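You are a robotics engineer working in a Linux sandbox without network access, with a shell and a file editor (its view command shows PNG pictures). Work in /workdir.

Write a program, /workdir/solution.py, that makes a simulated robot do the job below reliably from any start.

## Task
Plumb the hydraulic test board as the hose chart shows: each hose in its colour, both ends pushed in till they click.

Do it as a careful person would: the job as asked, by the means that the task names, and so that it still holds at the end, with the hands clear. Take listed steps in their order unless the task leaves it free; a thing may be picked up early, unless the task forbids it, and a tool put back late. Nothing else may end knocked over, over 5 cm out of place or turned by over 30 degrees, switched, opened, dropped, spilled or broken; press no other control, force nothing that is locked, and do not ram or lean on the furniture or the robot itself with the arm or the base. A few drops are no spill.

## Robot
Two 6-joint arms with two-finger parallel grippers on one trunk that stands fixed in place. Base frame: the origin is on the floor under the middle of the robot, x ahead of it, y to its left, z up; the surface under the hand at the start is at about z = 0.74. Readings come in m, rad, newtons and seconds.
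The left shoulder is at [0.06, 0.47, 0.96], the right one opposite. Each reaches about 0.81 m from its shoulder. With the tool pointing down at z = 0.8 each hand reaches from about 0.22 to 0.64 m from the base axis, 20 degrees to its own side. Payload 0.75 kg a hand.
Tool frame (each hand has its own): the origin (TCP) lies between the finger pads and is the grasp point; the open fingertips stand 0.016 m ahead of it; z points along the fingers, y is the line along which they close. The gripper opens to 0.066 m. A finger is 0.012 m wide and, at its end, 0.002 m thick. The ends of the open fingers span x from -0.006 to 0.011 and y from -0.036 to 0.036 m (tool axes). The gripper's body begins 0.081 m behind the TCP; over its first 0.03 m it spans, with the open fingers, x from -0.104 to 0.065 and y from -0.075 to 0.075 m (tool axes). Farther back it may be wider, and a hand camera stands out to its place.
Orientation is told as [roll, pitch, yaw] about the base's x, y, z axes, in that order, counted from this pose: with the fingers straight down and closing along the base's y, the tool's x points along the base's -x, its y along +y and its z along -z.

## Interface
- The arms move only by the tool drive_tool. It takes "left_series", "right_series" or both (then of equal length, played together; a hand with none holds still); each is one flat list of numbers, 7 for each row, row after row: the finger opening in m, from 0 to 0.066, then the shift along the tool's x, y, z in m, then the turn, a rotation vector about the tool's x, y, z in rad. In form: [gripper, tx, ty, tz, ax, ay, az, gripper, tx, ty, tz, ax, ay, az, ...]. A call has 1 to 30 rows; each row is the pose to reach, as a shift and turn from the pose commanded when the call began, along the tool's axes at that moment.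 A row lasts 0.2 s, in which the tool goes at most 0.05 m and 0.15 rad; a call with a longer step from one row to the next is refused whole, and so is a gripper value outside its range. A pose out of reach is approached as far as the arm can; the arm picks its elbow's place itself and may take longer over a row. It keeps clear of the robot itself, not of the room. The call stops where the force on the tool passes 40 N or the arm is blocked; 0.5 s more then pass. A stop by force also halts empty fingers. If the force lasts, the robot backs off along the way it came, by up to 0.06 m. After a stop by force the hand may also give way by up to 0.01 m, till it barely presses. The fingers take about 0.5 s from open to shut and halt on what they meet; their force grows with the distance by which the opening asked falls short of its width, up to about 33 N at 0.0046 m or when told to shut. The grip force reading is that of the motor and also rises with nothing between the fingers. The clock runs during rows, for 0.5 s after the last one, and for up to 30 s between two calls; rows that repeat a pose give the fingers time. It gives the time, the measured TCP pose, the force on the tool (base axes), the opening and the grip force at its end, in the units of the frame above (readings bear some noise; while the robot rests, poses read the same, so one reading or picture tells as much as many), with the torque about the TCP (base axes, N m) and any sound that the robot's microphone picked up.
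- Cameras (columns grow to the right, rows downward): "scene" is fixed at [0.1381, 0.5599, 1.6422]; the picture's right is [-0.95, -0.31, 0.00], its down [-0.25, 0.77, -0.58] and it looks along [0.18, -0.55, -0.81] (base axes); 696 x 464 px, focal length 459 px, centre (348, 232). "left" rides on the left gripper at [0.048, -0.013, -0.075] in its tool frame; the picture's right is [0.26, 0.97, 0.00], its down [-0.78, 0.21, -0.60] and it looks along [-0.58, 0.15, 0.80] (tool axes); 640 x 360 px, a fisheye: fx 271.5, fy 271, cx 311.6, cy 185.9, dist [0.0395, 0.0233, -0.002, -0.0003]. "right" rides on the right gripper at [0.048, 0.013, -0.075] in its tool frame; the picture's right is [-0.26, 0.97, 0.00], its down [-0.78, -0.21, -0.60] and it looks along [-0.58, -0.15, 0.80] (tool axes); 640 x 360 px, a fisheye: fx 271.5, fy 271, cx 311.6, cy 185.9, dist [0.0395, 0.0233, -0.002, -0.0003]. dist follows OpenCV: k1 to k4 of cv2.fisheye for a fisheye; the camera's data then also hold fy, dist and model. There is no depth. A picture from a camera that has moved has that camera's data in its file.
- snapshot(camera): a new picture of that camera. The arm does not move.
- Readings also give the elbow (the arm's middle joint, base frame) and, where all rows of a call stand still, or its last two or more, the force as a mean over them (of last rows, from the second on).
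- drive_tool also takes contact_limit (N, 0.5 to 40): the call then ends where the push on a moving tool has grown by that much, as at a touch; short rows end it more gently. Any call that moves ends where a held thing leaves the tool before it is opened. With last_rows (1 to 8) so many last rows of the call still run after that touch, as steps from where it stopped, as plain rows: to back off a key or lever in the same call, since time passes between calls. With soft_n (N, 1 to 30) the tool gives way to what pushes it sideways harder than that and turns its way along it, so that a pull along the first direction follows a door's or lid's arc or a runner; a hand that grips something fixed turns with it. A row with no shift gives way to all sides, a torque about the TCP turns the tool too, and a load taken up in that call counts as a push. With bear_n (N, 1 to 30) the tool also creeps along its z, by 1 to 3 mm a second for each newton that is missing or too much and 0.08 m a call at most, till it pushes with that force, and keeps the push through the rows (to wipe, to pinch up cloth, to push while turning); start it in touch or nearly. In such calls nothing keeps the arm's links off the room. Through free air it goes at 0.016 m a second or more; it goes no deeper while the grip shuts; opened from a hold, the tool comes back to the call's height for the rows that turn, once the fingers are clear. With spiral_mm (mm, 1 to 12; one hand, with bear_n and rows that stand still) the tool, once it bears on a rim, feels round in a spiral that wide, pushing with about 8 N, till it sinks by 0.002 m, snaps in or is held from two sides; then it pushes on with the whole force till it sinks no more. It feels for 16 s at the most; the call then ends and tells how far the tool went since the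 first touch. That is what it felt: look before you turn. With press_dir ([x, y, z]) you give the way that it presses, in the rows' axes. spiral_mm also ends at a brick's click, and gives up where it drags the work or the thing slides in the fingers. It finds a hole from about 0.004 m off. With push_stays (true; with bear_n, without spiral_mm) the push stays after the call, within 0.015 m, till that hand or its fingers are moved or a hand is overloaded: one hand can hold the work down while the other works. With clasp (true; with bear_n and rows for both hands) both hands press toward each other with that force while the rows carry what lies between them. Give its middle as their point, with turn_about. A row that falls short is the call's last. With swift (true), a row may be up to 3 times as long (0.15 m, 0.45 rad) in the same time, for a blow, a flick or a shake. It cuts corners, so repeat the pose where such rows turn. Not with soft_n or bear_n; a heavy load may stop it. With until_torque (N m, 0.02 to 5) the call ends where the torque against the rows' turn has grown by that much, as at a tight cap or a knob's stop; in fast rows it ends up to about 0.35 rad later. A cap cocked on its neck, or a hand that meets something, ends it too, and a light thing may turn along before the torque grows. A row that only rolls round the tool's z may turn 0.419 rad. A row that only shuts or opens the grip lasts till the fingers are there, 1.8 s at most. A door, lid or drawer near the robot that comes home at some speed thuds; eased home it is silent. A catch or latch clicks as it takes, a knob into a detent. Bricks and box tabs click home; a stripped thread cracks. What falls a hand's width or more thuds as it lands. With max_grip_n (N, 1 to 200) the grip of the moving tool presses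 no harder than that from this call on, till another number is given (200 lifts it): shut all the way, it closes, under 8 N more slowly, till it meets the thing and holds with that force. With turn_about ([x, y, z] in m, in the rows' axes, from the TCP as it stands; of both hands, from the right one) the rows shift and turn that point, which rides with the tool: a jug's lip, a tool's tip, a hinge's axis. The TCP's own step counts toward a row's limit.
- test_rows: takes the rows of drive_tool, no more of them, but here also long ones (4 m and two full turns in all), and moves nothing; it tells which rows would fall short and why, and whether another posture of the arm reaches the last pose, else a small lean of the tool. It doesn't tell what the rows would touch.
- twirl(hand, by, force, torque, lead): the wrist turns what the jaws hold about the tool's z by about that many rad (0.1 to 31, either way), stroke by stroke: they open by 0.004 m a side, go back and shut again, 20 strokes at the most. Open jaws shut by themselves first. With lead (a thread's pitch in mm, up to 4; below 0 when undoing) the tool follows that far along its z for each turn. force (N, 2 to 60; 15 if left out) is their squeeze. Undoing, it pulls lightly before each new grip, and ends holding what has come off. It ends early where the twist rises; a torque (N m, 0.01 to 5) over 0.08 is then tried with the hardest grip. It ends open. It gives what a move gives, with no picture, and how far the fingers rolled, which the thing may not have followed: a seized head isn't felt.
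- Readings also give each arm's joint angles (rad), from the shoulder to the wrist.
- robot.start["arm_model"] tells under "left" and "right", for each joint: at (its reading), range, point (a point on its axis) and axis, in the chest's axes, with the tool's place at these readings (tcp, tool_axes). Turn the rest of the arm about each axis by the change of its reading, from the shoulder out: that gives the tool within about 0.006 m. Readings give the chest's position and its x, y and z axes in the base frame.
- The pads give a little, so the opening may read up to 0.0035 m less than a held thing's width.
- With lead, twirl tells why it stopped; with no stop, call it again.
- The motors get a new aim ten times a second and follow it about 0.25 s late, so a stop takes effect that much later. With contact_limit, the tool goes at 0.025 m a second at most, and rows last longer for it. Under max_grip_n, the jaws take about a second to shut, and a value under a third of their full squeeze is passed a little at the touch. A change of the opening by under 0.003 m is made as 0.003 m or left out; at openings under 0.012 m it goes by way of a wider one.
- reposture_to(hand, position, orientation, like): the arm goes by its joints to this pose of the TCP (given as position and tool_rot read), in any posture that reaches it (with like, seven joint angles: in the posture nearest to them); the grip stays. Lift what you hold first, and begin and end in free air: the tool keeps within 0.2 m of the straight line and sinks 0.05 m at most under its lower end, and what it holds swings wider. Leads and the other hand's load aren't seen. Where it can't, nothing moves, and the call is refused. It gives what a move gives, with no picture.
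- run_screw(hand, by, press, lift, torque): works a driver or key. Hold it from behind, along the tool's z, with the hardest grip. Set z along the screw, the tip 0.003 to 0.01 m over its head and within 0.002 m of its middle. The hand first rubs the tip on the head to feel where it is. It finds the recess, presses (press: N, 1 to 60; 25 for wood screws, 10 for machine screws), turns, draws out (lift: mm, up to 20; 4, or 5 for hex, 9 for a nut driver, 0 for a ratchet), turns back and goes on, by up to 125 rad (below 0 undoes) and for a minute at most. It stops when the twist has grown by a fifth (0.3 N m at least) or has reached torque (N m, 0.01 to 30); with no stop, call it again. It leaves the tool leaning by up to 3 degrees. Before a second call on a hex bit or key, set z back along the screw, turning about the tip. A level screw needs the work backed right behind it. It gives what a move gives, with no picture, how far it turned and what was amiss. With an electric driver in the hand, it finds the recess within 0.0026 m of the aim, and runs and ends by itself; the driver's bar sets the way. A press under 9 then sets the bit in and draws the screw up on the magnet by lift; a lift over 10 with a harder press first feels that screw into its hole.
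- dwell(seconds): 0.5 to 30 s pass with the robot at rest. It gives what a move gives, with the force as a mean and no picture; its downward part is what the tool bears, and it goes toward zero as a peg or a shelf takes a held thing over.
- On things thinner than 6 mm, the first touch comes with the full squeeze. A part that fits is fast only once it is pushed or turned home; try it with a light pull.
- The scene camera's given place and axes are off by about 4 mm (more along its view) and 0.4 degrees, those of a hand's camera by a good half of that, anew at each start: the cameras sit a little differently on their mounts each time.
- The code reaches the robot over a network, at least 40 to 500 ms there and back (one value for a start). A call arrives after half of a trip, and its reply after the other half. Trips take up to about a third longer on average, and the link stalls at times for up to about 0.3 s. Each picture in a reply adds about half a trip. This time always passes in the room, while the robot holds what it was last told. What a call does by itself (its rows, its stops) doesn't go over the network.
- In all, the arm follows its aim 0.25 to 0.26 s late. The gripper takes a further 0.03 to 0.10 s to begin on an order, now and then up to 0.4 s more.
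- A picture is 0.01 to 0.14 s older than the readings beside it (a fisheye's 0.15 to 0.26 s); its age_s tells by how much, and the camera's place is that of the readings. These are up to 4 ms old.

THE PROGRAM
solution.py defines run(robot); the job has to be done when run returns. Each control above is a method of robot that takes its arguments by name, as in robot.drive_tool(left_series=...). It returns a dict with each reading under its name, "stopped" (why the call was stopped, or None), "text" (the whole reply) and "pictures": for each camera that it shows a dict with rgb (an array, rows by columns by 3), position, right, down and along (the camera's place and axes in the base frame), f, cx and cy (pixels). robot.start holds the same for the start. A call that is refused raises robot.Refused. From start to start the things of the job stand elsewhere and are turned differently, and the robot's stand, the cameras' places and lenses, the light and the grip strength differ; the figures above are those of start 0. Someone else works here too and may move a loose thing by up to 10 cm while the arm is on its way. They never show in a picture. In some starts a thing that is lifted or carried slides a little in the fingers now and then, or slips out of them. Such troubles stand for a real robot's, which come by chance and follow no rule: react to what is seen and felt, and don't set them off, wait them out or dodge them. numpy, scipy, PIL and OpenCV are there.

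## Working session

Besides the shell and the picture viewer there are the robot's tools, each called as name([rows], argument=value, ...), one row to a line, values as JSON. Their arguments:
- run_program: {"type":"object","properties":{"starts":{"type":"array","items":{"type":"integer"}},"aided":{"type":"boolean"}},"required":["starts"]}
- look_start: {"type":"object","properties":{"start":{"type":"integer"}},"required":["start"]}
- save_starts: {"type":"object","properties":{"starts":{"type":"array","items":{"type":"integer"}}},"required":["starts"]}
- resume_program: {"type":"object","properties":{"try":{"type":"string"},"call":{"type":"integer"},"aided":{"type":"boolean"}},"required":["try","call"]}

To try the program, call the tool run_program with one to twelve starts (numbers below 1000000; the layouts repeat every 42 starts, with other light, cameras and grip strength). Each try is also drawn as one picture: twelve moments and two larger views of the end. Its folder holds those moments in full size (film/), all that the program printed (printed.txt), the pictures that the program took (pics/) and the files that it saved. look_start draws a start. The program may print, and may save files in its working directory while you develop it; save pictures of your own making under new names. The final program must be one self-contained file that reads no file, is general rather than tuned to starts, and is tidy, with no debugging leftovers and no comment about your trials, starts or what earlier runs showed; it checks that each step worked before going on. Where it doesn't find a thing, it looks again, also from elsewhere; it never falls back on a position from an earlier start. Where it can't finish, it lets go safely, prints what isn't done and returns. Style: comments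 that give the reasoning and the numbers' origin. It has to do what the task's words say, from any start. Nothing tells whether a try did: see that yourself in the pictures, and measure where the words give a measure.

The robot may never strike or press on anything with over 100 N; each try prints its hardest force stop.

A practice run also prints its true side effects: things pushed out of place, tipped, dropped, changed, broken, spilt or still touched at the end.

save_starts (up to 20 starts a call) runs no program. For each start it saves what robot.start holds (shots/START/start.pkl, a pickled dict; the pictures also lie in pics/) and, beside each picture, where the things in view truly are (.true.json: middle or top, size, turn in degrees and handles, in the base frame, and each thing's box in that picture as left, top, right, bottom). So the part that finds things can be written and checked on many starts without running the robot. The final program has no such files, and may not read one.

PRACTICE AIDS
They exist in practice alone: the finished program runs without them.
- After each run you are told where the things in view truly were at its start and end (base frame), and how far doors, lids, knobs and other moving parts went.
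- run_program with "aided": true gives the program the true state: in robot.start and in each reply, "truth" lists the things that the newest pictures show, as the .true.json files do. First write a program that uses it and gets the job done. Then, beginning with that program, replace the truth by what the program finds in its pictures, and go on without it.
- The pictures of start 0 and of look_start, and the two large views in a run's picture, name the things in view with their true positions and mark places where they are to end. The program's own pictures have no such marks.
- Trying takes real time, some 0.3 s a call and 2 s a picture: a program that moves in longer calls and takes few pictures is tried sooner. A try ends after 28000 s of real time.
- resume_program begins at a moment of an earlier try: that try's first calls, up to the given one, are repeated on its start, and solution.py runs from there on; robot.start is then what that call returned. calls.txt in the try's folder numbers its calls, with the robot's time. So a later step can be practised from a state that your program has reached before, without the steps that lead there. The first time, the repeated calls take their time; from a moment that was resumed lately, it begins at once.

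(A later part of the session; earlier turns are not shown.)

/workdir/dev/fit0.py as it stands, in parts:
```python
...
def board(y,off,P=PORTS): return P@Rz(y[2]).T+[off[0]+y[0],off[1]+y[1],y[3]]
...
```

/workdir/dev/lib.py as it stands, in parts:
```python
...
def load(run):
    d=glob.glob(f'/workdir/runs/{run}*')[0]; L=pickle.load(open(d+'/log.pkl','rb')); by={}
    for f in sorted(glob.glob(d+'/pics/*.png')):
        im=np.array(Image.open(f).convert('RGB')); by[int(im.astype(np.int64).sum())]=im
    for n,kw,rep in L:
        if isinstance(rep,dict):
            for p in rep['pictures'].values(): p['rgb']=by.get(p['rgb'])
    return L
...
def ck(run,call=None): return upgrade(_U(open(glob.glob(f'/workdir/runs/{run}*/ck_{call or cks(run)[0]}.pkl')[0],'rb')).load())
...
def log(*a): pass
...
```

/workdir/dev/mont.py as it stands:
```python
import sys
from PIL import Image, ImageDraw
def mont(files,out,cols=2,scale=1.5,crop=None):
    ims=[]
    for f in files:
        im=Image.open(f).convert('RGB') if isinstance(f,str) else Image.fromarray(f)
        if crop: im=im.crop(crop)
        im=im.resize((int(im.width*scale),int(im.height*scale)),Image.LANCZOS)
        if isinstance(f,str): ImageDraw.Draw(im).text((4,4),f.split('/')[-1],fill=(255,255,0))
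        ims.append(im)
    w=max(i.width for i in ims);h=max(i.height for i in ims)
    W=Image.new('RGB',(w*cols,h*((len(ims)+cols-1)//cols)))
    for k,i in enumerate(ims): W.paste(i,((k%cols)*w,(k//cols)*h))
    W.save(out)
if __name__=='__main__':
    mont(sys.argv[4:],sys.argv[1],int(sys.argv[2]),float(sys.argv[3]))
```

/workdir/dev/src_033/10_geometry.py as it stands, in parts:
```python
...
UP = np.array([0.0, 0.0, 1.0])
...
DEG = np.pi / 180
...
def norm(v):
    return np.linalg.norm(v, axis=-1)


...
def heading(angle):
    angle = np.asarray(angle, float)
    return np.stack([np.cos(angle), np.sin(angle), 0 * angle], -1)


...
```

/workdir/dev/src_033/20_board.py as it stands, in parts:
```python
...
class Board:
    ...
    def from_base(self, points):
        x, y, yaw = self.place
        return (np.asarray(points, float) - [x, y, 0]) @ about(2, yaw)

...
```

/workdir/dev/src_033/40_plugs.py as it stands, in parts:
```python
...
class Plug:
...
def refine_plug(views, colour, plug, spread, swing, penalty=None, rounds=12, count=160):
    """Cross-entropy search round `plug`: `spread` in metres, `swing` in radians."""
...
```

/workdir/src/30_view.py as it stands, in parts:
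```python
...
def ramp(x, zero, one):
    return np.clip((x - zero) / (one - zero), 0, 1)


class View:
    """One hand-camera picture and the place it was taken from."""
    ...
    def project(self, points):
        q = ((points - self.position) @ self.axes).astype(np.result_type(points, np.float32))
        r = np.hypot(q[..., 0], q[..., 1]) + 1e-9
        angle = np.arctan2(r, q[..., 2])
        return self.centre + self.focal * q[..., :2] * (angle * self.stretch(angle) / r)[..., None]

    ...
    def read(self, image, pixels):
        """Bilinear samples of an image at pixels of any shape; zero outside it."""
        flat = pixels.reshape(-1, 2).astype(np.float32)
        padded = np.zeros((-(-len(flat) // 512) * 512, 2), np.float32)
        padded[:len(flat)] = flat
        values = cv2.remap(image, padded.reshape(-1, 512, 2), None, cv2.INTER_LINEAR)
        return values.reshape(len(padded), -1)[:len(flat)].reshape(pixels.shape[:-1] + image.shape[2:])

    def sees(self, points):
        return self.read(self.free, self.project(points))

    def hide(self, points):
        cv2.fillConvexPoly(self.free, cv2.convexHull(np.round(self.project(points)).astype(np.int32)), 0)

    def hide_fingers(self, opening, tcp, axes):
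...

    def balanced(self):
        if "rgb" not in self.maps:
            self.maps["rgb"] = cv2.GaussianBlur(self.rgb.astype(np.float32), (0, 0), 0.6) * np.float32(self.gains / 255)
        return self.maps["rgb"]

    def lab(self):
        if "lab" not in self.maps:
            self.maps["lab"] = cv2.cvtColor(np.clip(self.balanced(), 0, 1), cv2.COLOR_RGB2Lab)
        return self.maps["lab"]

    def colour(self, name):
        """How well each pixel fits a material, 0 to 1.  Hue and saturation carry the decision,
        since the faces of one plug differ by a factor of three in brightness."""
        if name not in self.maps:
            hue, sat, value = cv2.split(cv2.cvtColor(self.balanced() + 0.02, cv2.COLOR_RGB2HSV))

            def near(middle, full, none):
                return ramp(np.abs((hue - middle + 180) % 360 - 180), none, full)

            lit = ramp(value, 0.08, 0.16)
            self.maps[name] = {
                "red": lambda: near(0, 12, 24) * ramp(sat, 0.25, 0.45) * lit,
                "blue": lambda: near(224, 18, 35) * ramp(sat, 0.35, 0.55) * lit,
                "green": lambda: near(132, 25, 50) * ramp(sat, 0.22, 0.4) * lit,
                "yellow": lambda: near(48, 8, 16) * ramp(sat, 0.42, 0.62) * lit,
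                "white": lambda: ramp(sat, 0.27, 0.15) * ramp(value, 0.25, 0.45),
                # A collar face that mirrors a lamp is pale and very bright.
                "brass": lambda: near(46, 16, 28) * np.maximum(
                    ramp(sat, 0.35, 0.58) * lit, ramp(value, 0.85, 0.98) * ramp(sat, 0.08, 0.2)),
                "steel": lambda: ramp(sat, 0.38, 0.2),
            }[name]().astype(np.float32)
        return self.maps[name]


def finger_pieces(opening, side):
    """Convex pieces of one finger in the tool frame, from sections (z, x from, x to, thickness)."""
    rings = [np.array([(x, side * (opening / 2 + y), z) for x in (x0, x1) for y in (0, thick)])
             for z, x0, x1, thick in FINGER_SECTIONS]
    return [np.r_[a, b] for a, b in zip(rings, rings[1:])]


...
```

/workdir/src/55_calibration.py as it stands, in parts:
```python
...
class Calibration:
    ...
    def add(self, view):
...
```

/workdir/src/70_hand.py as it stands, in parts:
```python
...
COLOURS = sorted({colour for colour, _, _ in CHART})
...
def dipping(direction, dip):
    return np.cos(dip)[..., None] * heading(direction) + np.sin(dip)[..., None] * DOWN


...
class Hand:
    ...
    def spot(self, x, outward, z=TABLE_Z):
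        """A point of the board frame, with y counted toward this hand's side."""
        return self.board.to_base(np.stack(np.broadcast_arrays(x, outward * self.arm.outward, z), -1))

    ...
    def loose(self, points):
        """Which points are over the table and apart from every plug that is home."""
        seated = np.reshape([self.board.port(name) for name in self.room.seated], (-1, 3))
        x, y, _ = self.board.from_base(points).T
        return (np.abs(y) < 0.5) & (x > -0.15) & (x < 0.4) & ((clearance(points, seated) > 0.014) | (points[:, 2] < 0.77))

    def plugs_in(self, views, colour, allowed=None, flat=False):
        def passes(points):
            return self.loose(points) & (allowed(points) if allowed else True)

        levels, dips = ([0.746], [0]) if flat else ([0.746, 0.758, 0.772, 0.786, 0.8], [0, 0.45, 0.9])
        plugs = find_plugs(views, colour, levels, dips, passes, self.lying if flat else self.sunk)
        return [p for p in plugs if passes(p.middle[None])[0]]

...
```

View /workdir/v/a.png

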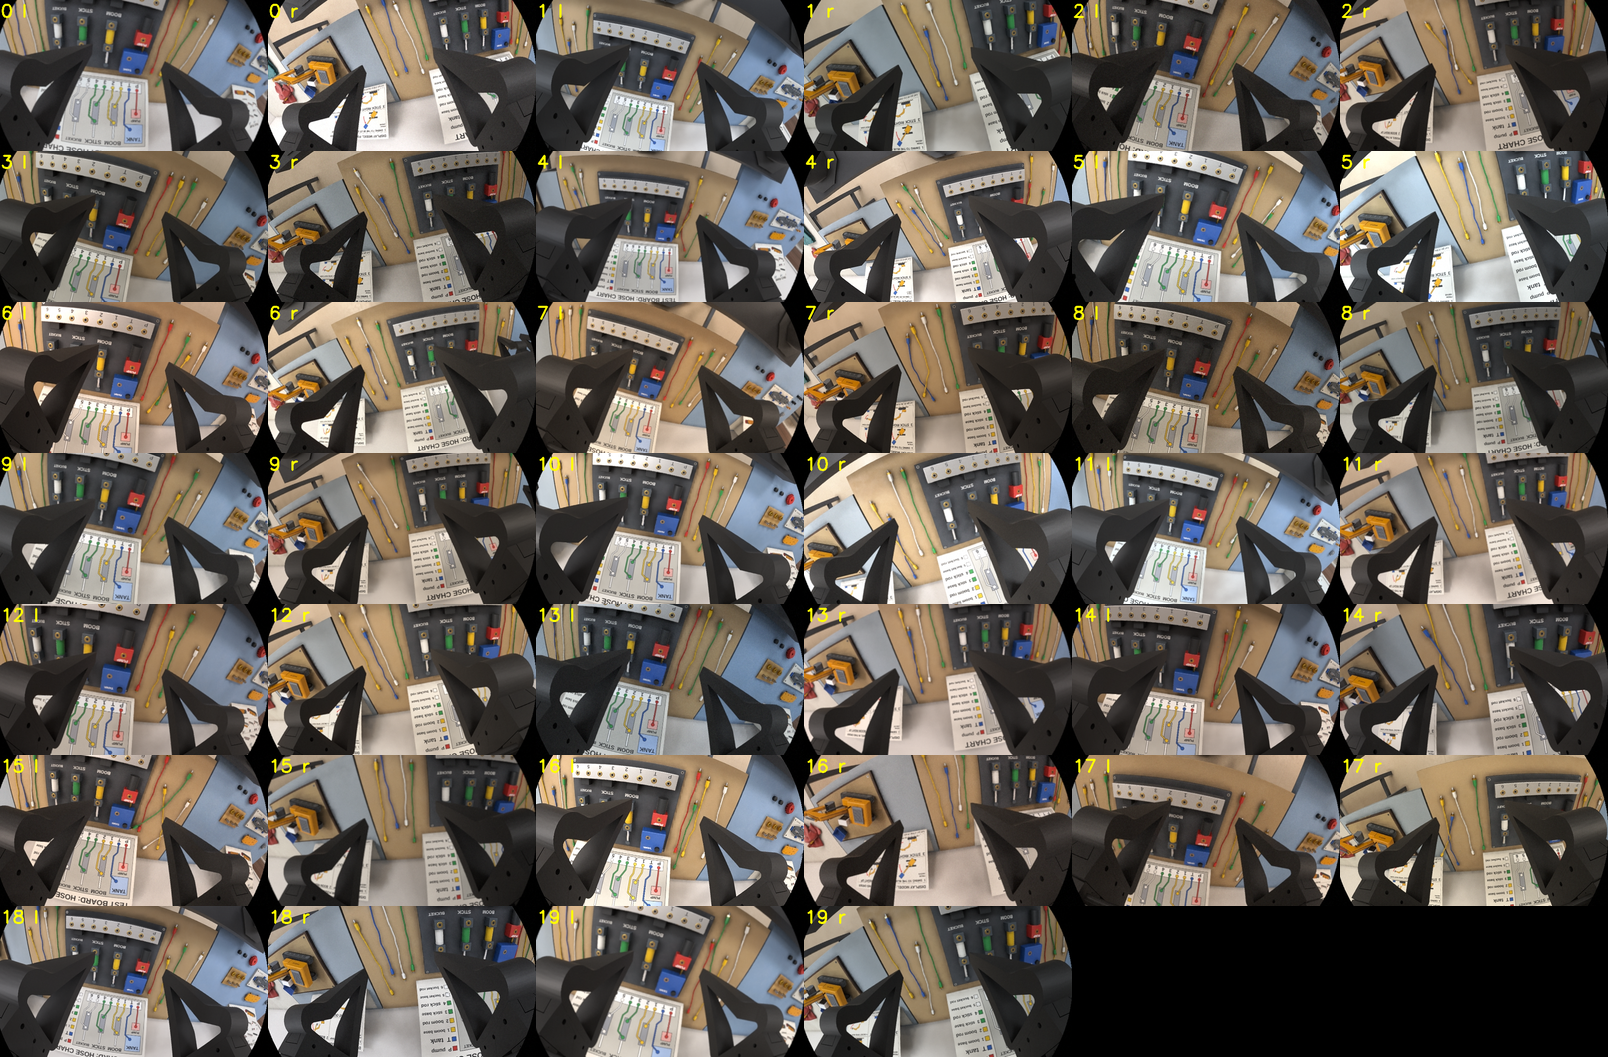

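```bash
cd /workdir; cat > dev/m3.py <<'E'
# builds the detector benchmark
from lib import *
import re
out=[]
for run in ('029_start0','029_start4','030_start1','030_start2','030_start3','033_start6','033_start7','034_start10','034_start17'):
    try: job,V=views(run)
    except Exception as e: print(run,e); continue
    lines=open(glob.glob(f'/workdir/runs/{run}*/log.txt')[0]).read().split('\n'); colour=None; seated={}; cur=None; n=0; done=set()
    table={}
    for l in lines:
        m=re.match(r'(\d+) (\d+)s\s+(.*)',l)
        if not m: continue
        c=int(m.group(1)); r=m.group(3)
        if r.startswith('== plug'): colour=r.split()[2]; cur=r[len('== plug '+colour)+1:].split(' anchor')[0]
        elif r.startswith(('== give','== receive')): colour=r.split()[2]
        elif r.startswith('HEARD') and 'snap' in r: seated[cur]=colour
        kind={'near':'survey','loose':'loose','lookout':'look','on':'board','close':'close'}.get(r.split()[0])
        if not kind or (c,kind) in done: continue
        done.add((c,kind))
        calls=[k for k in V if k<=c][-(2 if kind=='close' else 1):]
        vs=[V[k] for k in calls]
        if vs[-1].truth is None: continue
        side=vs[0].arm.side
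        if kind=='survey' and side not in table:
            h=job.hands[side=='right']; g=h.spot(*np.meshgrid(np.arange(-0.03,0.2,0.01),np.arange(0.19,0.34,0.01))); px=vs[0].read(vs[0].rgb,vs[0].project(g))[vs[0].sees(g)>0.9]; table[side]=np.median(px,0)
        mid=re.search(r'mid \[([^\]]*)\] az (\S+) dip (\S+) s (\S+)',r)
        out.append(dict(run=run,call=c,kind=kind,colour=colour,side=side,seated=dict(seated),place=job.board.place.copy(),table=table,
            views=[{k:getattr(v,k) for k in('rgb','position','axes','focal','centre','lens','gains','opening','tool')} for v in vs],
            truth=[(t['name'].split()[0],np.array(t['centre']),t['tilt']) for v in vs for t in v.truth if t['name'].endswith('hose end')],
            seen=mid and (np.array(mid.group(1).split(),float),float(mid.group(2)),float(mid.group(3)),float(mid.group(4))))); n+=1
    print(run,n,table)
pickle.dump(out,open('/workdir/dev/bench.pkl','wb'))
from collections import Counter; print(Counter(o['kind'] for o in out)); print(V[c if c in V else max(V)].truth[:3])
E
cd dev; time python3 m3.py
```

```text
Traceback (most recent call last):
  File "/workdir/dev/m3.py", line 30, in <module>
    seen=mid and (np.array(mid.group(1).split(),float),float(mid.group(2)),float(mid.group(3)),float(mid.group(4))))); n+=1
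                                                                                               ~~~~~^^^^^^^^^^^^^^
ValueError: could not convert string to float: "0.74']"

real	0m0.929s
user	0m0.996s
sys	0m0.044s
```

```bash
cd /workdir/dev; sed -i 's/ s (\\S+)'"'"',r)/ s ([0-9.]+)'"'"',r)/' m3.py; time python3 m3.py
```

```text
029_start0 10 {'left': array([167., 142., 109.]), 'right': array([176., 150., 117.])}
029_start4 18 {'left': array([172., 146., 112.]), 'right': array([180., 152., 116.])}
030_start1 7 {'left': array([139. , 121. ,  92.5])}
030_start2 9 {'right': array([158., 128.,  93.])}
030_start3 8 {'left': array([129., 106.,  75.])}
033_start6 49 {'left': array([185., 143., 100.]), 'right': array([176.5, 147. , 107. ])}
033_start7 50 {'left': array([159., 122.,  82.]), 'right': array([150. , 118.5,  81. ])}
034_start10 85 {'left': array([197., 165., 125.]), 'right': array([209., 178., 139.])}
034_start17 55 {'left': array([175., 137.,  95.]), 'right': array([167. , 136.5,  95. ])}
Counter({'close': 138, 'survey': 78, 'loose': 36, 'look': 20, 'board': 19})
[{'name': 'red hose', 'centre': [0.463, 0.083, 0.862], 'corners': [[0.4, 0.097, 0.806], [0.507, 0.077, 0.884], [0.51, 0.094, 0.806], [0.4, 0.097, 0.825]], 'top_z': 0.903}, {'name': 'red hose end', 'centre': [0.4, 0.097, 0.789], 'size': [0.012, 0.014, 0.036], 'yaw': -74.0, 'tilt': 0, 'foot_top_z': [0.77, 0.807]}, {'name': 'red hose end', 'centre': [0.51, 0.094, 0.789], 'size': [0.012, 0.014, 0.036], 'yaw': -12.0, 'tilt': 0, 'foot_top_z': [0.77, 0.807]}]
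real	0m13.099s
user	0m12.299s
sys	0m0.875s
```

```bash
cd /workdir; cat > dev/m4.py <<'E'
# detector benchmark: m4.py kinds levels [patch.py]
from lib import *
from multiprocessing import Pool
cv2.setNumThreads(1)
if len(sys.argv)>3: exec(open(sys.argv[3]).read())
B=pickle.load(open('/workdir/dev/bench.pkl','rb')); job=ck('034_start17',29)
def mk(o,level):
    vs=[]
    for d in o['views']:
        v=View.__new__(View); v.__dict__.update(d); v.maps={}; v.free=np.ones((360,640),np.float32); v.hide_fingers(v.opening,*v.tool)
        t=o['table'].get(o['side'])
        if level and t is not None:
            g=level/t[0]
            if g<1 and t[0]>190: return None
            v.rgb=np.clip(v.rgb*g,0,255).astype(np.uint8)
        circle = heading(np.arange(8) * np.pi / 4)
        hull = np.concatenate([r * circle + z * UP for r, z in ((0.009, 0), (0.009, 0.023), (0.005, 0.03))])
        for port in map(job.board.port, o['seated']):
            if (port - v.position) @ v.axes[:, 2] > 0.02: v.hide(port + hull)
        vs.append(v)
    return vs
def one(a):
    i,level=a; o=B[i]; job.board.place=o['place']; job.room.seated=o['seated']; h=job.hands[o['side']=='right']; vs=mk(o,level); res=[]
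    if vs is None: return res
    v=vs[0]
    def judge(col,plugs,allowed=None):
        T=[c for n,c,t in o['truth'] if n==col]
        hit=lambda p,c: norm(v.project(p.middle)-v.project(c))*norm(c-v.position)/v.focal[0]<0.008
        near=lambda p,c: norm(v.project(p.middle)-v.project(c))*norm(c-v.position)/v.focal[0]<0.03
        for c in T:
            if allowed(c[None])[0] and h.loose(c[None])[0] and v.sees(c+0.018*heading(np.arange(8)*np.pi/4)).min()>0.9 and norm(c-v.position)<0.38:
                m=[p for p in plugs if hit(p,c)]; res.append((i,level,col,'T',m[0].score if m else 0,norm(m[0].middle-c) if m else 0,c))
        for p in plugs:
            if not any(near(p,c) for c in T): res.append((i,level,col,'F',p.score,0,p.middle))
    if o['kind']=='survey':
        def beside(points):
            x,y,_=job.board.from_base(points).T
            return (y*h.arm.outward>0.18)&(x<0.19)
        for col in COLOURS: judge(col,h.plugs_in(vs,col,beside,flat=True),beside)
    elif o['kind']=='close':
        mid,az,dip,s=o['seen']; ax=dipping(np.array(az*DEG),np.array(dip*DEG)); col=o['colour']
        T=[c for n,c,t in o['truth'] if n==col and norm(c-mid)<0.015]
        p=refine_plug(vs,col,Plug(mid+0.018*ax,ax),0.002,0.1,h.sunk,rounds=12)
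        res.append((i,level,col,'T' if T else 'F',p.score,norm(p.middle-T[0]) if T else 0,mid))
    else: judge(o['colour'],h.plugs_in(vs,o['colour']),lambda p:np.ones(len(p),bool))
    return res
if __name__=='__main__':
    levels=[int(x) for x in sys.argv[2].split(',')]
    for kind in sys.argv[1].split(','):
        idx=[i for i,o in enumerate(B) if o['kind']==kind]
        if kind=='survey': idx=[i for i in idx if sum(B[j]['run']==B[i]['run'] and B[j]['side']==B[i]['side'] for j in idx if j<i) in (0,3)]
        with Pool(2) as P: R=sum(P.map(one,[(i,l) for l in levels for i in idx]),[])
        pickle.dump(R,open(f'/workdir/dev/res_{kind}.pkl','wb'))
        for l in levels:
            s=''
            for col in COLOURS:
                T=np.array([r[4] for r in R if r[1:4]==(l,col,'T')]); F=np.array([r[4] for r in R if r[1:4]==(l,col,'F')]+[0,0])
                if len(T): s+=' | %s %d T %.2f %.2f ~%.2f F %.2f %.2f'%(col[:3],len(T),*np.sort(np.r_[T,9])[:2],np.median(T),*np.sort(F)[::-1][:2])
            print(kind,l,s,flush=True)
E
cd dev; export OMP_NUM_THREADS=1 OPENBLAS_NUM_THREADS=1; time python3 m4.py survey,close,loose 0,115,215,235
```

```text
survey 0  | blu 11 T 0.00 0.00 ~0.70 F 0.00 0.00 | gre 11 T 0.00 0.69 ~0.76 F 0.79 0.78 | red 11 T 0.00 0.69 ~0.76 F 0.45 0.37 | yel 23 T 0.00 0.00 ~0.72 F 0.58 0.57
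survey 115  | blu 9 T 0.00 0.56 ~0.61 F 0.00 0.00 | gre 9 T 0.00 0.64 ~0.70 F 0.73 0.72 | red 9 T 0.00 0.64 ~0.70 F 0.42 0.00 | yel 19 T 0.00 0.00 ~0.66 F 0.54 0.40
survey 215  | blu 11 T 0.00 0.00 ~0.73 F 0.00 0.00 | gre 11 T 0.00 0.73 ~0.78 F 0.81 0.81 | red 11 T 0.73 0.76 ~0.78 F 0.50 0.47 | yel 23 T 0.00 0.00 ~0.74 F 0.60 0.55
survey 235  | blu 11 T 0.00 0.00 ~0.74 F 0.00 0.00 | gre 11 T 0.00 0.74 ~0.79 F 0.82 0.82 | red 11 T 0.74 0.77 ~0.79 F 0.50 0.47 | yel 23 T 0.00 0.00 ~0.74 F 0.61 0.56multiprocessing.pool.RemoteTraceback: 
"""
Traceback (most recent call last):
  File "/workdir/dev/m4.py", line 43, in one
    p=refine_plug(vs,col,Plug(mid+0.018*ax,ax),0.002,0.1,h.sunk,rounds=12)
  File "<string>", line 491, in refine_plug
  File "<string>", line 469, in plug_scores
  File "<string>", line 456, in outline_fit
  File "<string>", line 271, in colour
KeyError: None
"""

The above exception was the direct cause of the following exception:

Traceback (most recent call last):
  File "/workdir/dev/m4.py", line 52, in <module>
    with Pool(2) as P: R=sum(P.map(one,[(i,l) for l in levels for i in idx]),[])
                             ~~~~~^^^^^^^^^^^^^^^^^^^^^^^^^^^^^^^^^^^^^^^^^^
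KeyError: None

real	0m20.405s
user	0m36.674s
sys	0m1.499s
```

```bash
cd /workdir/dev; cat > m5.py <<'E'
# shows the worst cases: m5.py kind level n
from m4 import *
E
cat > m5.py <<'E'
import sys; kind,level,n=sys.argv[1],int(sys.argv[2]),int(sys.argv[3]); sys.argv=sys.argv[:1]
from m4 import *
R=[r for r in pickle.load(open(f'/workdir/dev/res_{kind}.pkl','rb')) if r[1]==level]
ims=[]
for r in sorted([r for r in R if r[3]=='T'],key=lambda r:r[4])[:n]+sorted([r for r in R if r[3]=='F'],key=lambda r:-r[4])[:n]:
    o=B[r[0]]; job.board.place=o['place']; v=mk(o,level)[-1]; c=v.project(r[6]); h=int(0.045/norm(r[6]-v.position)*v.focal[0])
    im=cv2.resize(cv2.getRectSubPix(v.rgb,(2*h,2*h),(float(c[0]),float(c[1]))),(200,200),interpolation=cv2.INTER_CUBIC)
    cv2.putText(im,'%s %s %.2f'%(r[3],r[2],r[4]),(2,14),0,0.55,(255,0,255),2); cv2.putText(im,'%s %d'%(o['run'][3:],o['call']),(2,195),0,0.5,(255,0,255),1); ims.append(im)
mont(ims,'/workdir/v/a.png',8,1)
print({n for o in B for n,_,_ in o['truth']})
E
python3 m5.py survey 0 16
```

```text
Traceback (most recent call last):
  File "/workdir/dev/m5.py", line 9, in <module>
    mont(ims,'/workdir/v/a.png',8,1)
    ~~~~^^^^^^^^^^^^^^^^^^^^^^^^^^^^
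  File "/workdir/dev/mont.py", line 11, in mont
    w=max(i.width for i in ims);h=max(i.height for i in ims)
ValueError: max() iterable argument is empty
```

View /workdir/v/a.png

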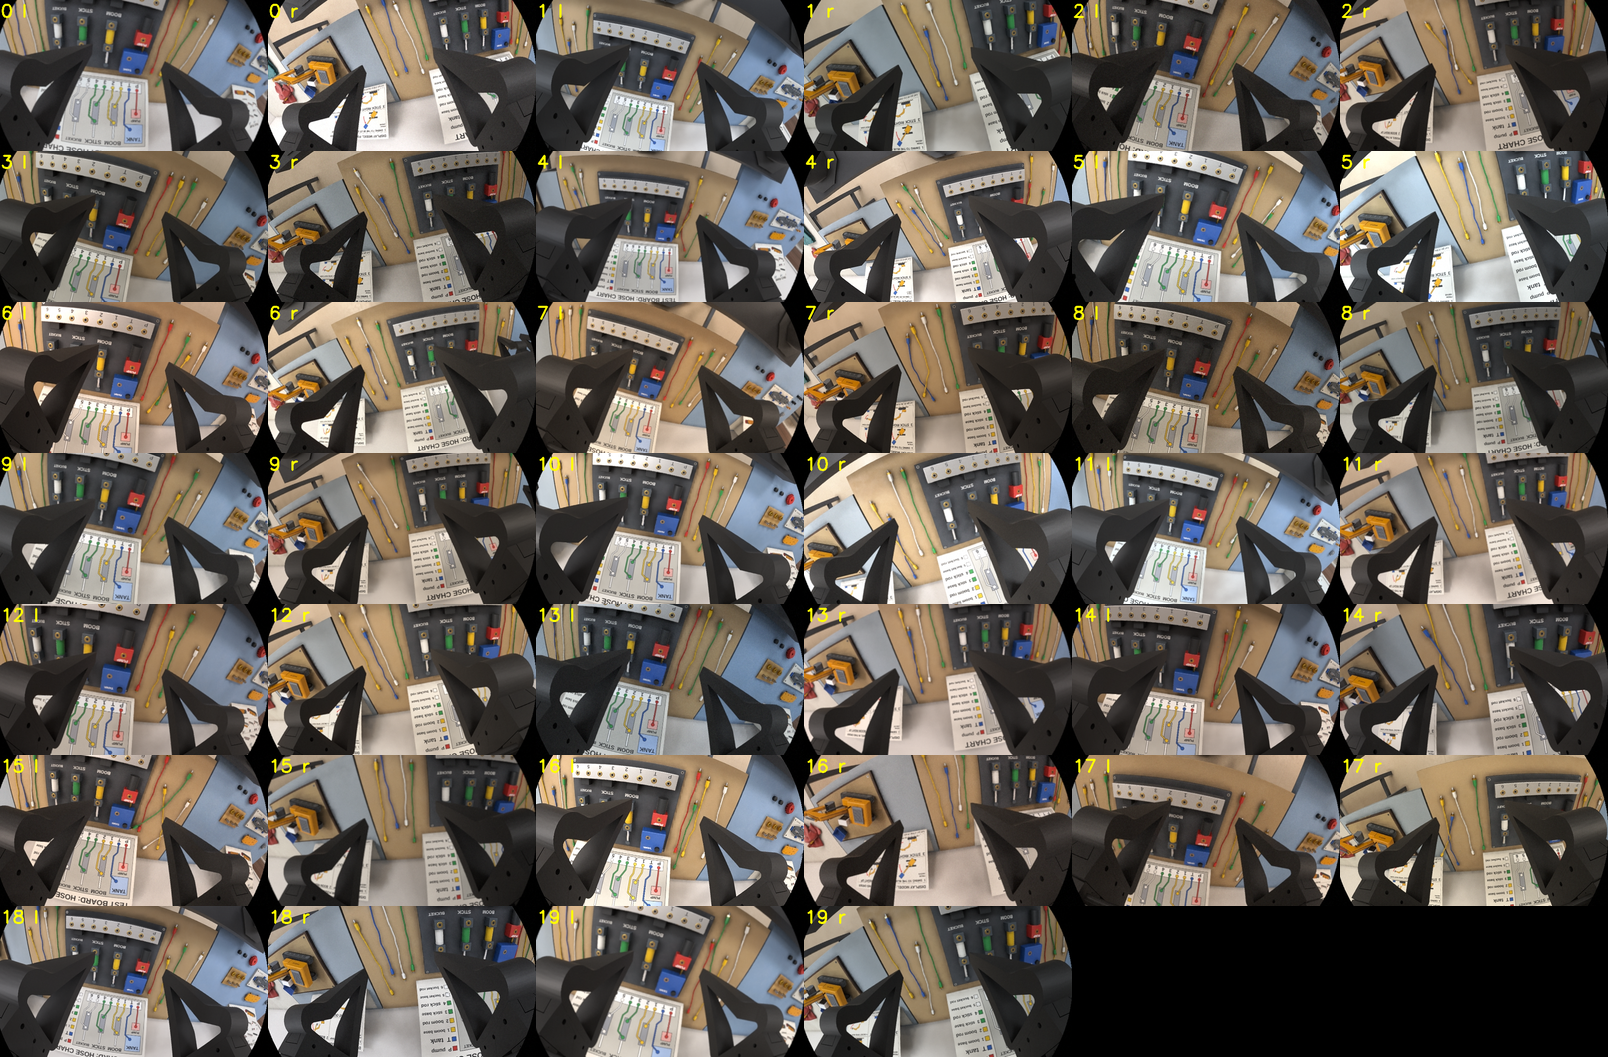

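```bash
cd /workdir/dev; sed -i 's/kind,level,n=/KIND,LEV,N=/; s/res_{kind}/res_{KIND}/; s/r\[1\]==level/r[1]==LEV/; s/\[:n\]/[:N]/g; s/mk(o,level)/mk(o,LEV)/' m5.py; python3 m5.py survey 0 16
```

```text
{'blue', 'yellow', 'red', 'green'}
```

View /workdir/v/a.png

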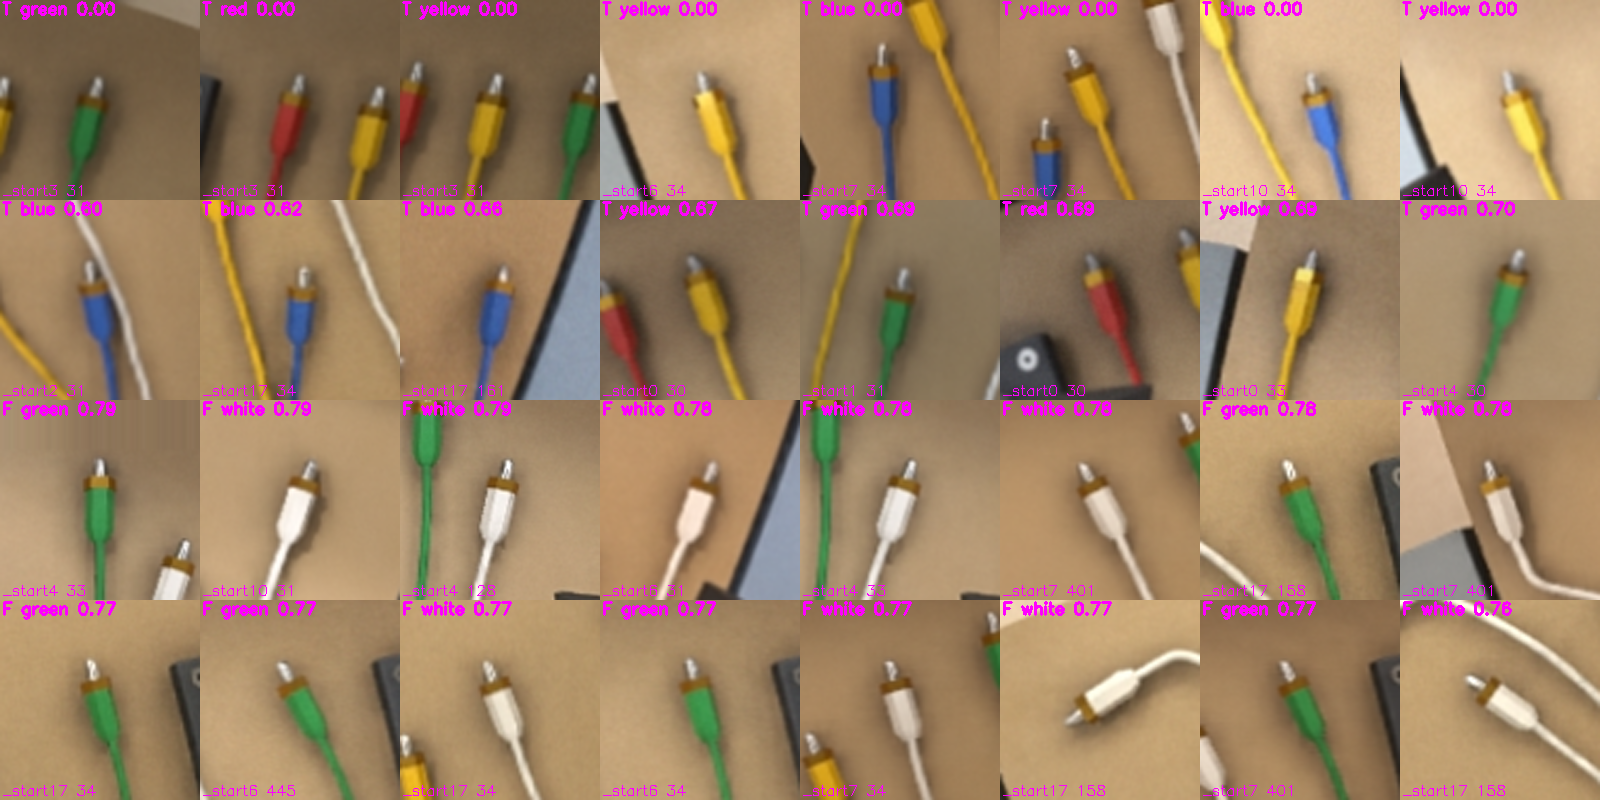

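```bash
cd /workdir/dev; export OMP_NUM_THREADS=1 OPENBLAS_NUM_THREADS=1
python3 - <<'E'
import pickle
B=pickle.load(open('bench.pkl','rb')); B=[o for o in B if o['colour'] or o['kind']=='survey']; pickle.dump(B,open('bench.pkl','wb'))
E
sed -i 's/<0.008$/<0.016/; s/in (0,3)\]/in (0,1,3,6)]/' m4.py; python3 m4.py survey,close,loose,look,board 0 >/dev/null
python3 - <<'E'
import pickle,numpy as np
B=pickle.load(open('bench.pkl','rb')); n=0
for kind in 'survey close loose look board'.split():
    for i,l,col,tf,s,d,c in sorted(pickle.load(open(f'res_{kind}.pkl','rb')),key=lambda r:-r[4]):
        if tf=='F' and col in('white','green') and (s>0.62 or kind=='close' and s>0.55 or kind=='survey' and np.linalg.norm(c[:2]-[0.2737,-0.2677])<0.005 and 'start10' in B[i]['run']):
            if not any(nm==col and np.linalg.norm(t-c)<0.03 for nm,t,_ in B[i]['truth']): B[i]['truth'].append((col,c,90)); n+=1
print(n); pickle.dump(B,open('bench.pkl','wb'))
E
time python3 m4.py survey,close,loose,look,board 0,115,235; python3 m5.py survey 235 16; cp ../v/a.png ../v/b.png; python3 m5.py close 235 16
```

```text
119
survey 0  | blu 20 T 0.60 0.62 ~0.70 F 0.00 0.00 | gre 35 T 0.66 0.69 ~0.76 F 0.00 0.00 | red 21 T 0.69 0.69 ~0.76 F 0.46 0.45 | whi 45 T 0.56 0.66 ~0.75 F 0.58 0.57 | yel 39 T 0.67 0.67 ~0.72 F 0.58 0.57
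survey 115  | blu 16 T 0.56 0.57 ~0.64 F 0.00 0.00 | gre 28 T 0.60 0.64 ~0.70 F 0.00 0.00 | red 17 T 0.64 0.64 ~0.70 F 0.42 0.42 | whi 39 T 0.60 0.63 ~0.70 F 0.57 0.40 | yel 31 T 0.62 0.62 ~0.67 F 0.54 0.53
survey 235  | blu 20 T 0.65 0.65 ~0.75 F 0.00 0.00 | gre 35 T 0.70 0.74 ~0.80 F 0.00 0.00 | red 21 T 0.73 0.74 ~0.79 F 0.50 0.48 | whi 45 T 0.58 0.66 ~0.78 F 0.61 0.58 | yel 39 T 0.00 0.00 ~0.73 F 0.61 0.58
close 0  | blu 14 T 0.55 0.60 ~0.66 F 0.00 0.00 | gre 27 T 0.60 0.60 ~0.70 F 0.00 0.00 | red 9 T 0.72 0.76 ~0.78 F 0.00 0.00 | whi 26 T 0.58 0.61 ~0.76 F 0.47 0.44 | yel 36 T 0.57 0.60 ~0.72 F 0.49 0.30
close 115  | blu 12 T 0.54 0.54 ~0.62 F 0.00 0.00 | gre 23 T 0.57 0.58 ~0.64 F 0.00 0.00 | red 9 T 0.69 0.70 ~0.71 F 0.00 0.00 | whi 24 T 0.58 0.58 ~0.70 F 0.00 0.00 | yel 30 T 0.54 0.60 ~0.67 F 0.47 0.00
close 235  | blu 14 T 0.60 0.61 ~0.68 F 0.00 0.00 | gre 27 T 0.65 0.65 ~0.74 F 0.00 0.00 | red 9 T 0.77 0.79 ~0.81 F 0.00 0.00 | whi 26 T 0.57 0.58 ~0.77 F 0.47 0.46 | yel 36 T 0.40 0.50 ~0.72 F 0.50 0.30
loose 0  | blu 3 T 0.67 0.73 ~0.73 F 0.51 0.50 | gre 11 T 0.62 0.63 ~0.69 F 0.51 0.49 | red 3 T 0.74 0.74 ~0.74 F 0.57 0.53 | whi 12 T 0.66 0.72 ~0.78 F 0.50 0.49 | yel 14 T 0.00 0.61 ~0.71 F 0.62 0.62
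loose 115  | blu 3 T 0.63 0.66 ~0.66 F 0.49 0.48 | gre 9 T 0.59 0.60 ~0.64 F 0.47 0.46 | red 3 T 0.68 0.69 ~0.69 F 0.50 0.50 | whi 12 T 0.63 0.68 ~0.73 F 0.49 0.48 | yel 12 T 0.00 0.61 ~0.66 F 0.60 0.56
loose 235  | blu 3 T 0.72 0.77 ~0.77 F 0.52 0.52 | gre 11 T 0.66 0.67 ~0.75 F 0.62 0.59 | red 3 T 0.78 0.79 ~0.79 F 0.55 0.55 | whi 12 T 0.71 0.77 ~0.80 F 0.54 0.53 | yel 14 T 0.00 0.00 ~0.00 F 0.64 0.58
look 0  | yel 2 T 0.00 0.61 ~0.31 F 0.54 0.54
look 115 
look 235  | yel 2 T 0.00 0.00 ~0.00 F 0.56 0.55
board 0  | whi 3 T 0.62 0.62 ~0.62 F 0.62 0.61 | yel 5 T 0.00 0.00 ~0.00 F 0.57 0.55
board 115 
board 235  | whi 3 T 0.67 0.67 ~0.67 F 0.68 0.67 | yel 5 T 0.00 0.00 ~0.00 F 0.47 0.47
{'green', 'yellow', 'white', 'red', 'blue'}
{'white', 'yellow', 'blue', 'green', 'red'}
real	1m13.967s
user	2m13.554s
sys	0m3.747s
```

View /workdir/v/b.png

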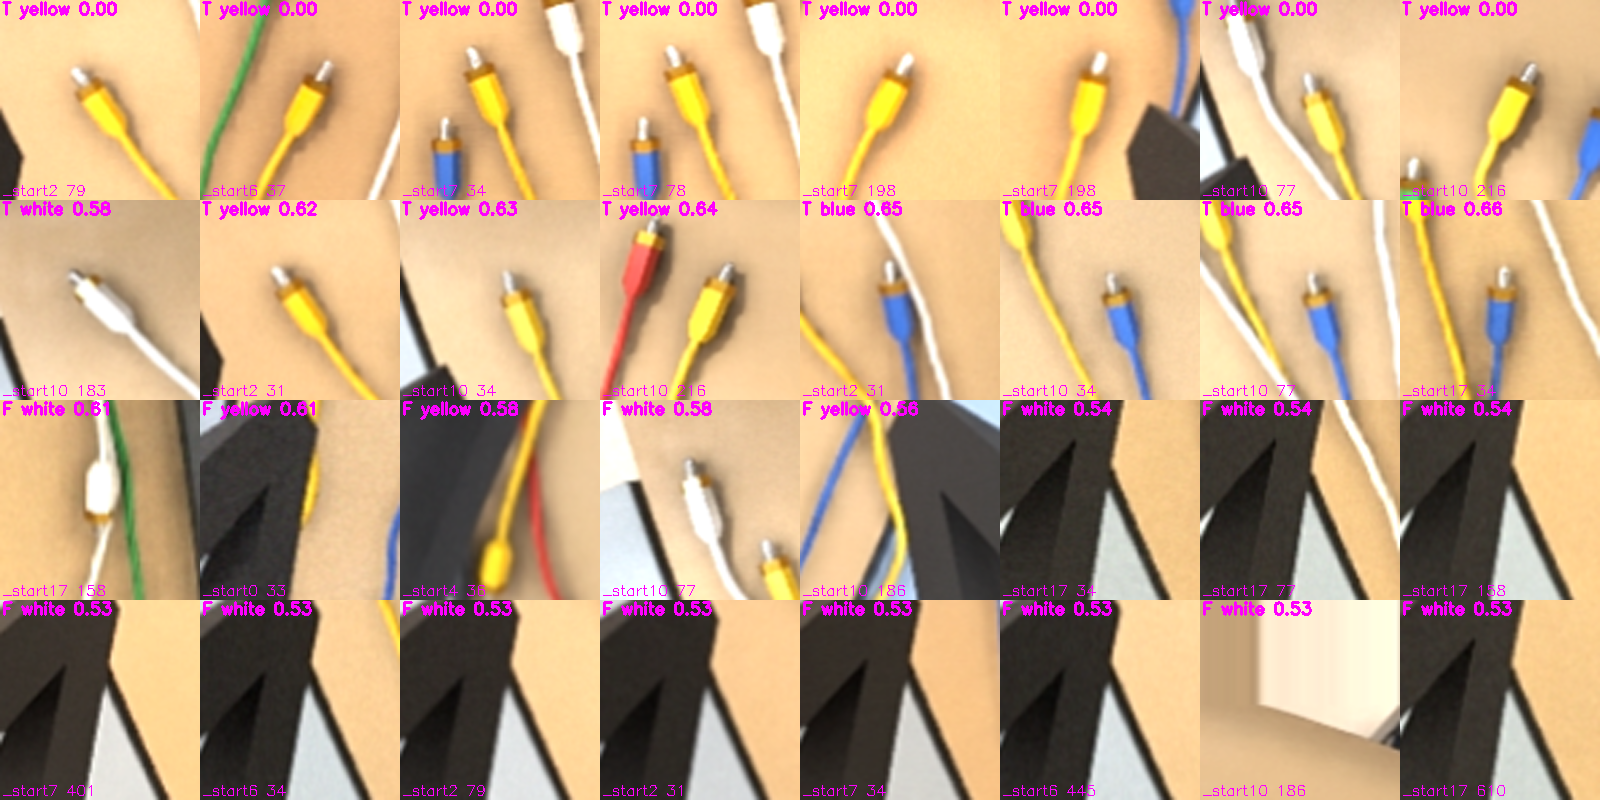

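View /workdir/v/a.png

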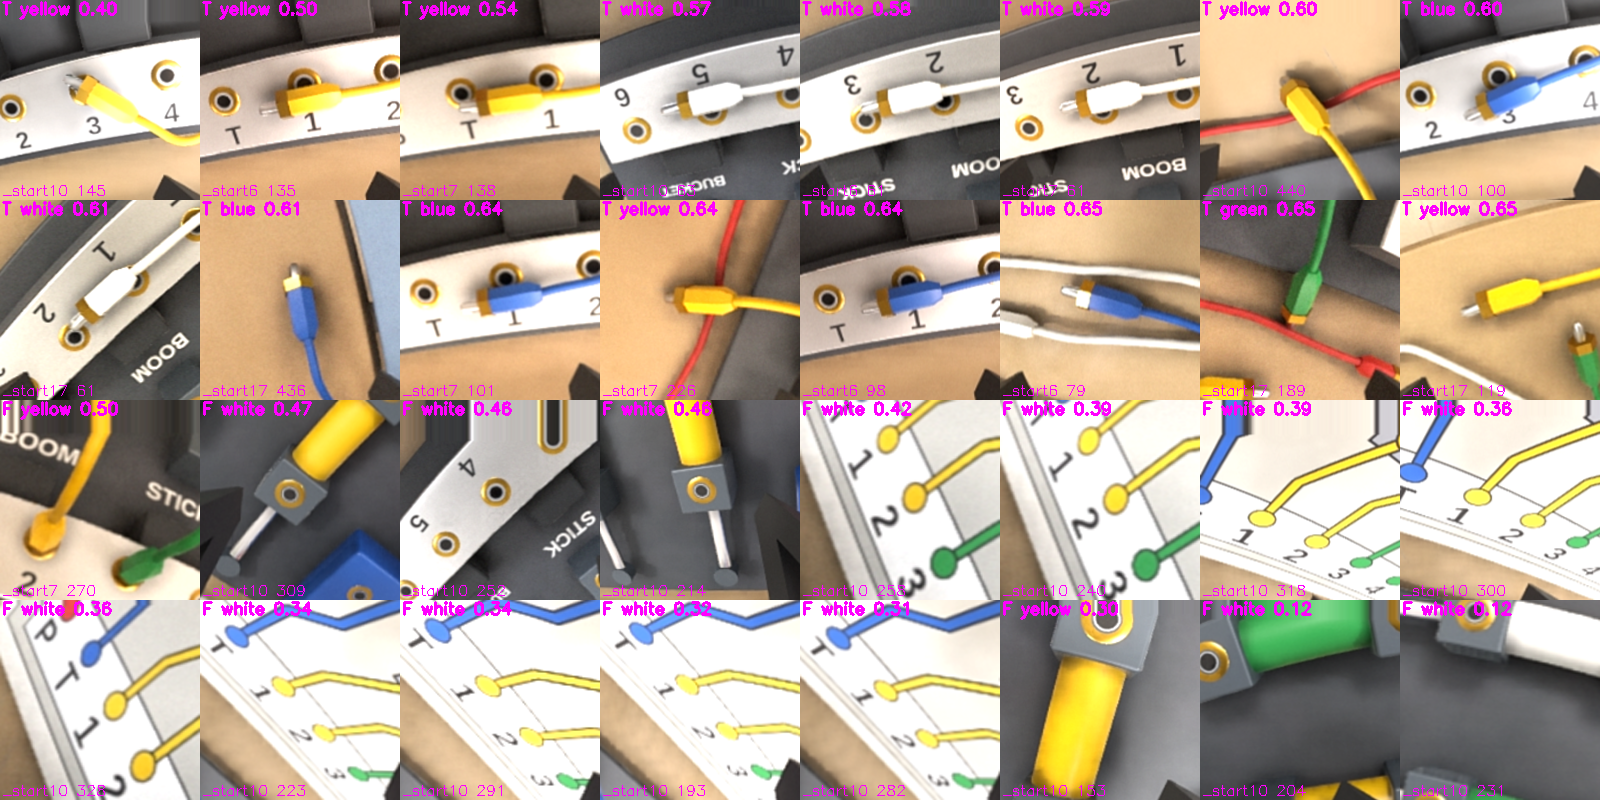

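```bash
cd /workdir; python3 - <<'E'
p='src/30_view.py'; s=open(p).read()
a=s.index('    def balanced(self):'); b=s.index('def finger_pieces')
s=s[:a]+'''    def balanced(self):
        """The picture without its colour cast; what the camera has clipped to white stays white."""
        if "rgb" not in self.maps:
            rgb = np.minimum(self.rgb * np.float32(self.gains / self.gains.min() / 255), 1)
            self.maps["rgb"] = cv2.GaussianBlur(rgb.astype(np.float32), (0, 0), 0.6)
        return self.maps["rgb"]

    def lab(self):
        if "lab" not in self.maps:
            self.maps["lab"] = cv2.cvtColor(self.balanced(), cv2.COLOR_RGB2Lab)
        return self.maps["lab"]

    def colour(self, name):
        """How well each pixel fits a material, 0 to 1.  Hue and saturation carry the decision,
        since the faces of one plug differ by a factor of three in brightness."""
        if name not in self.maps:
            hue, sat, value = cv2.split(cv2.cvtColor(self.balanced() + 0.02, cv2.COLOR_RGB2HSV))

            def near(middle, full, none):
                return ramp(np.abs((hue - middle + 180) % 360 - 180), none, full)

            lit = ramp(value, 0.08, 0.16)
            # Yellow in a bright picture, and brass that mirrors a lamp, clip in red and then in
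            # green; that makes them pale and takes their hue to 60 degrees.
            glare = near(58, 8, 16) * ramp(value, 0.85, 0.97)
            self.maps[name] = {
                "red": lambda: near(0, 12, 24) * ramp(sat, 0.25, 0.45) * lit,
                "blue": lambda: near(224, 18, 35) * ramp(sat, 0.28, 0.48) * lit,
                "green": lambda: near(132, 25, 50) * ramp(sat, 0.22, 0.4) * lit,
                "yellow": lambda: np.maximum(near(48, 8, 16) * ramp(sat, 0.42, 0.62) * lit, glare * ramp(sat, 0.25, 0.45)),
                "white": lambda: ramp(sat, 0.27, 0.15) * ramp(value, 0.25, 0.45),
                "brass": lambda: np.maximum(near(46, 16, 28) * ramp(sat, 0.35, 0.58) * lit, glare * ramp(sat, 0.04, 0.14)),
                "steel": lambda: ramp(sat, 0.38, 0.2),
            }[name]().astype(np.float32)
        return self.maps[name]


'''+s[b:]
open(p,'w').write(s)
E
cd dev; export OMP_NUM_THREADS=1 OPENBLAS_NUM_THREADS=1; time python3 m4.py survey,close,loose,look,board 0,115,235; python3 m5.py survey 235 16; cp ../v/a.png ../v/b.png; python3 m5.py loose 235 16
```

```text
survey 0  | blu 20 T 0.63 0.66 ~0.76 F 0.00 0.00 | gre 35 T 0.66 0.69 ~0.77 F 0.00 0.00 | red 21 T 0.69 0.69 ~0.77 F 0.46 0.45 | whi 45 T 0.58 0.69 ~0.76 F 0.59 0.58 | yel 39 T 0.67 0.67 ~0.73 F 0.58 0.57
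survey 115  | blu 16 T 0.60 0.61 ~0.70 F 0.00 0.00 | gre 28 T 0.60 0.64 ~0.71 F 0.00 0.00 | red 17 T 0.64 0.64 ~0.71 F 0.42 0.42 | whi 39 T 0.61 0.65 ~0.72 F 0.58 0.40 | yel 31 T 0.62 0.62 ~0.68 F 0.54 0.53
survey 235  | blu 20 T 0.68 0.70 ~0.79 F 0.00 0.00 | gre 35 T 0.70 0.74 ~0.80 F 0.00 0.00 | red 21 T 0.74 0.74 ~0.80 F 0.51 0.48 | whi 45 T 0.59 0.72 ~0.78 F 0.61 0.57 | yel 39 T 0.71 0.71 ~0.75 F 0.61 0.59
close 0  | blu 14 T 0.61 0.65 ~0.71 F 0.00 0.00 | gre 27 T 0.60 0.61 ~0.71 F 0.00 0.00 | red 9 T 0.78 0.78 ~0.79 F 0.00 0.00 | whi 26 T 0.58 0.61 ~0.78 F 0.47 0.44 | yel 36 T 0.55 0.64 ~0.74 F 0.49 0.30
close 115  | blu 12 T 0.60 0.61 ~0.68 F 0.00 0.00 | gre 23 T 0.58 0.59 ~0.65 F 0.00 0.00 | red 9 T 0.70 0.72 ~0.73 F 0.00 0.00 | whi 24 T 0.59 0.59 ~0.72 F 0.00 0.00 | yel 30 T 0.55 0.61 ~0.68 F 0.47 0.00
close 235  | blu 14 T 0.58 0.63 ~0.75 F 0.00 0.00 | gre 27 T 0.65 0.66 ~0.76 F 0.00 0.00 | red 9 T 0.82 0.82 ~0.83 F 0.00 0.00 | whi 26 T 0.57 0.57 ~0.80 F 0.48 0.46 | yel 36 T 0.63 0.65 ~0.77 F 0.51 0.30
loose 0  | blu 3 T 0.75 0.78 ~0.78 F 0.54 0.54 | gre 11 T 0.62 0.63 ~0.70 F 0.52 0.50 | red 3 T 0.75 0.76 ~0.76 F 0.59 0.54 | whi 12 T 0.67 0.73 ~0.79 F 0.49 0.49 | yel 14 T 0.00 0.66 ~0.72 F 0.63 0.61
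loose 115  | blu 3 T 0.71 0.72 ~0.72 F 0.50 0.49 | gre 9 T 0.59 0.61 ~0.65 F 0.48 0.48 | red 3 T 0.69 0.71 ~0.71 F 0.51 0.51 | whi 12 T 0.64 0.69 ~0.74 F 0.51 0.48 | yel 12 T 0.00 0.62 ~0.67 F 0.60 0.58
loose 235  | blu 3 T 0.79 0.82 ~0.82 F 0.56 0.56 | gre 11 T 0.67 0.68 ~0.75 F 0.63 0.60 | red 3 T 0.79 0.80 ~0.80 F 0.56 0.56 | whi 12 T 0.70 0.76 ~0.81 F 0.51 0.51 | yel 14 T 0.00 0.69 ~0.75 F 0.65 0.64
look 0  | yel 2 T 0.61 0.69 ~0.65 F 0.58 0.57
look 115 
look 235  | yel 2 T 0.00 0.69 ~0.35 F 0.60 0.59
board 0  | whi 3 T 0.62 0.62 ~0.62 F 0.67 0.67 | yel 5 T 0.00 0.56 ~0.71 F 0.62 0.56
board 115 
board 235  | whi 3 T 0.60 0.63 ~0.63 F 0.67 0.67 | yel 5 T 0.00 0.00 ~0.65 F 0.62 0.58
{'green', 'blue', 'red', 'white', 'yellow'}
{'blue', 'red', 'white', 'green', 'yellow'}
real	1m9.831s
user	2m7.601s
sys	0m3.319s
```

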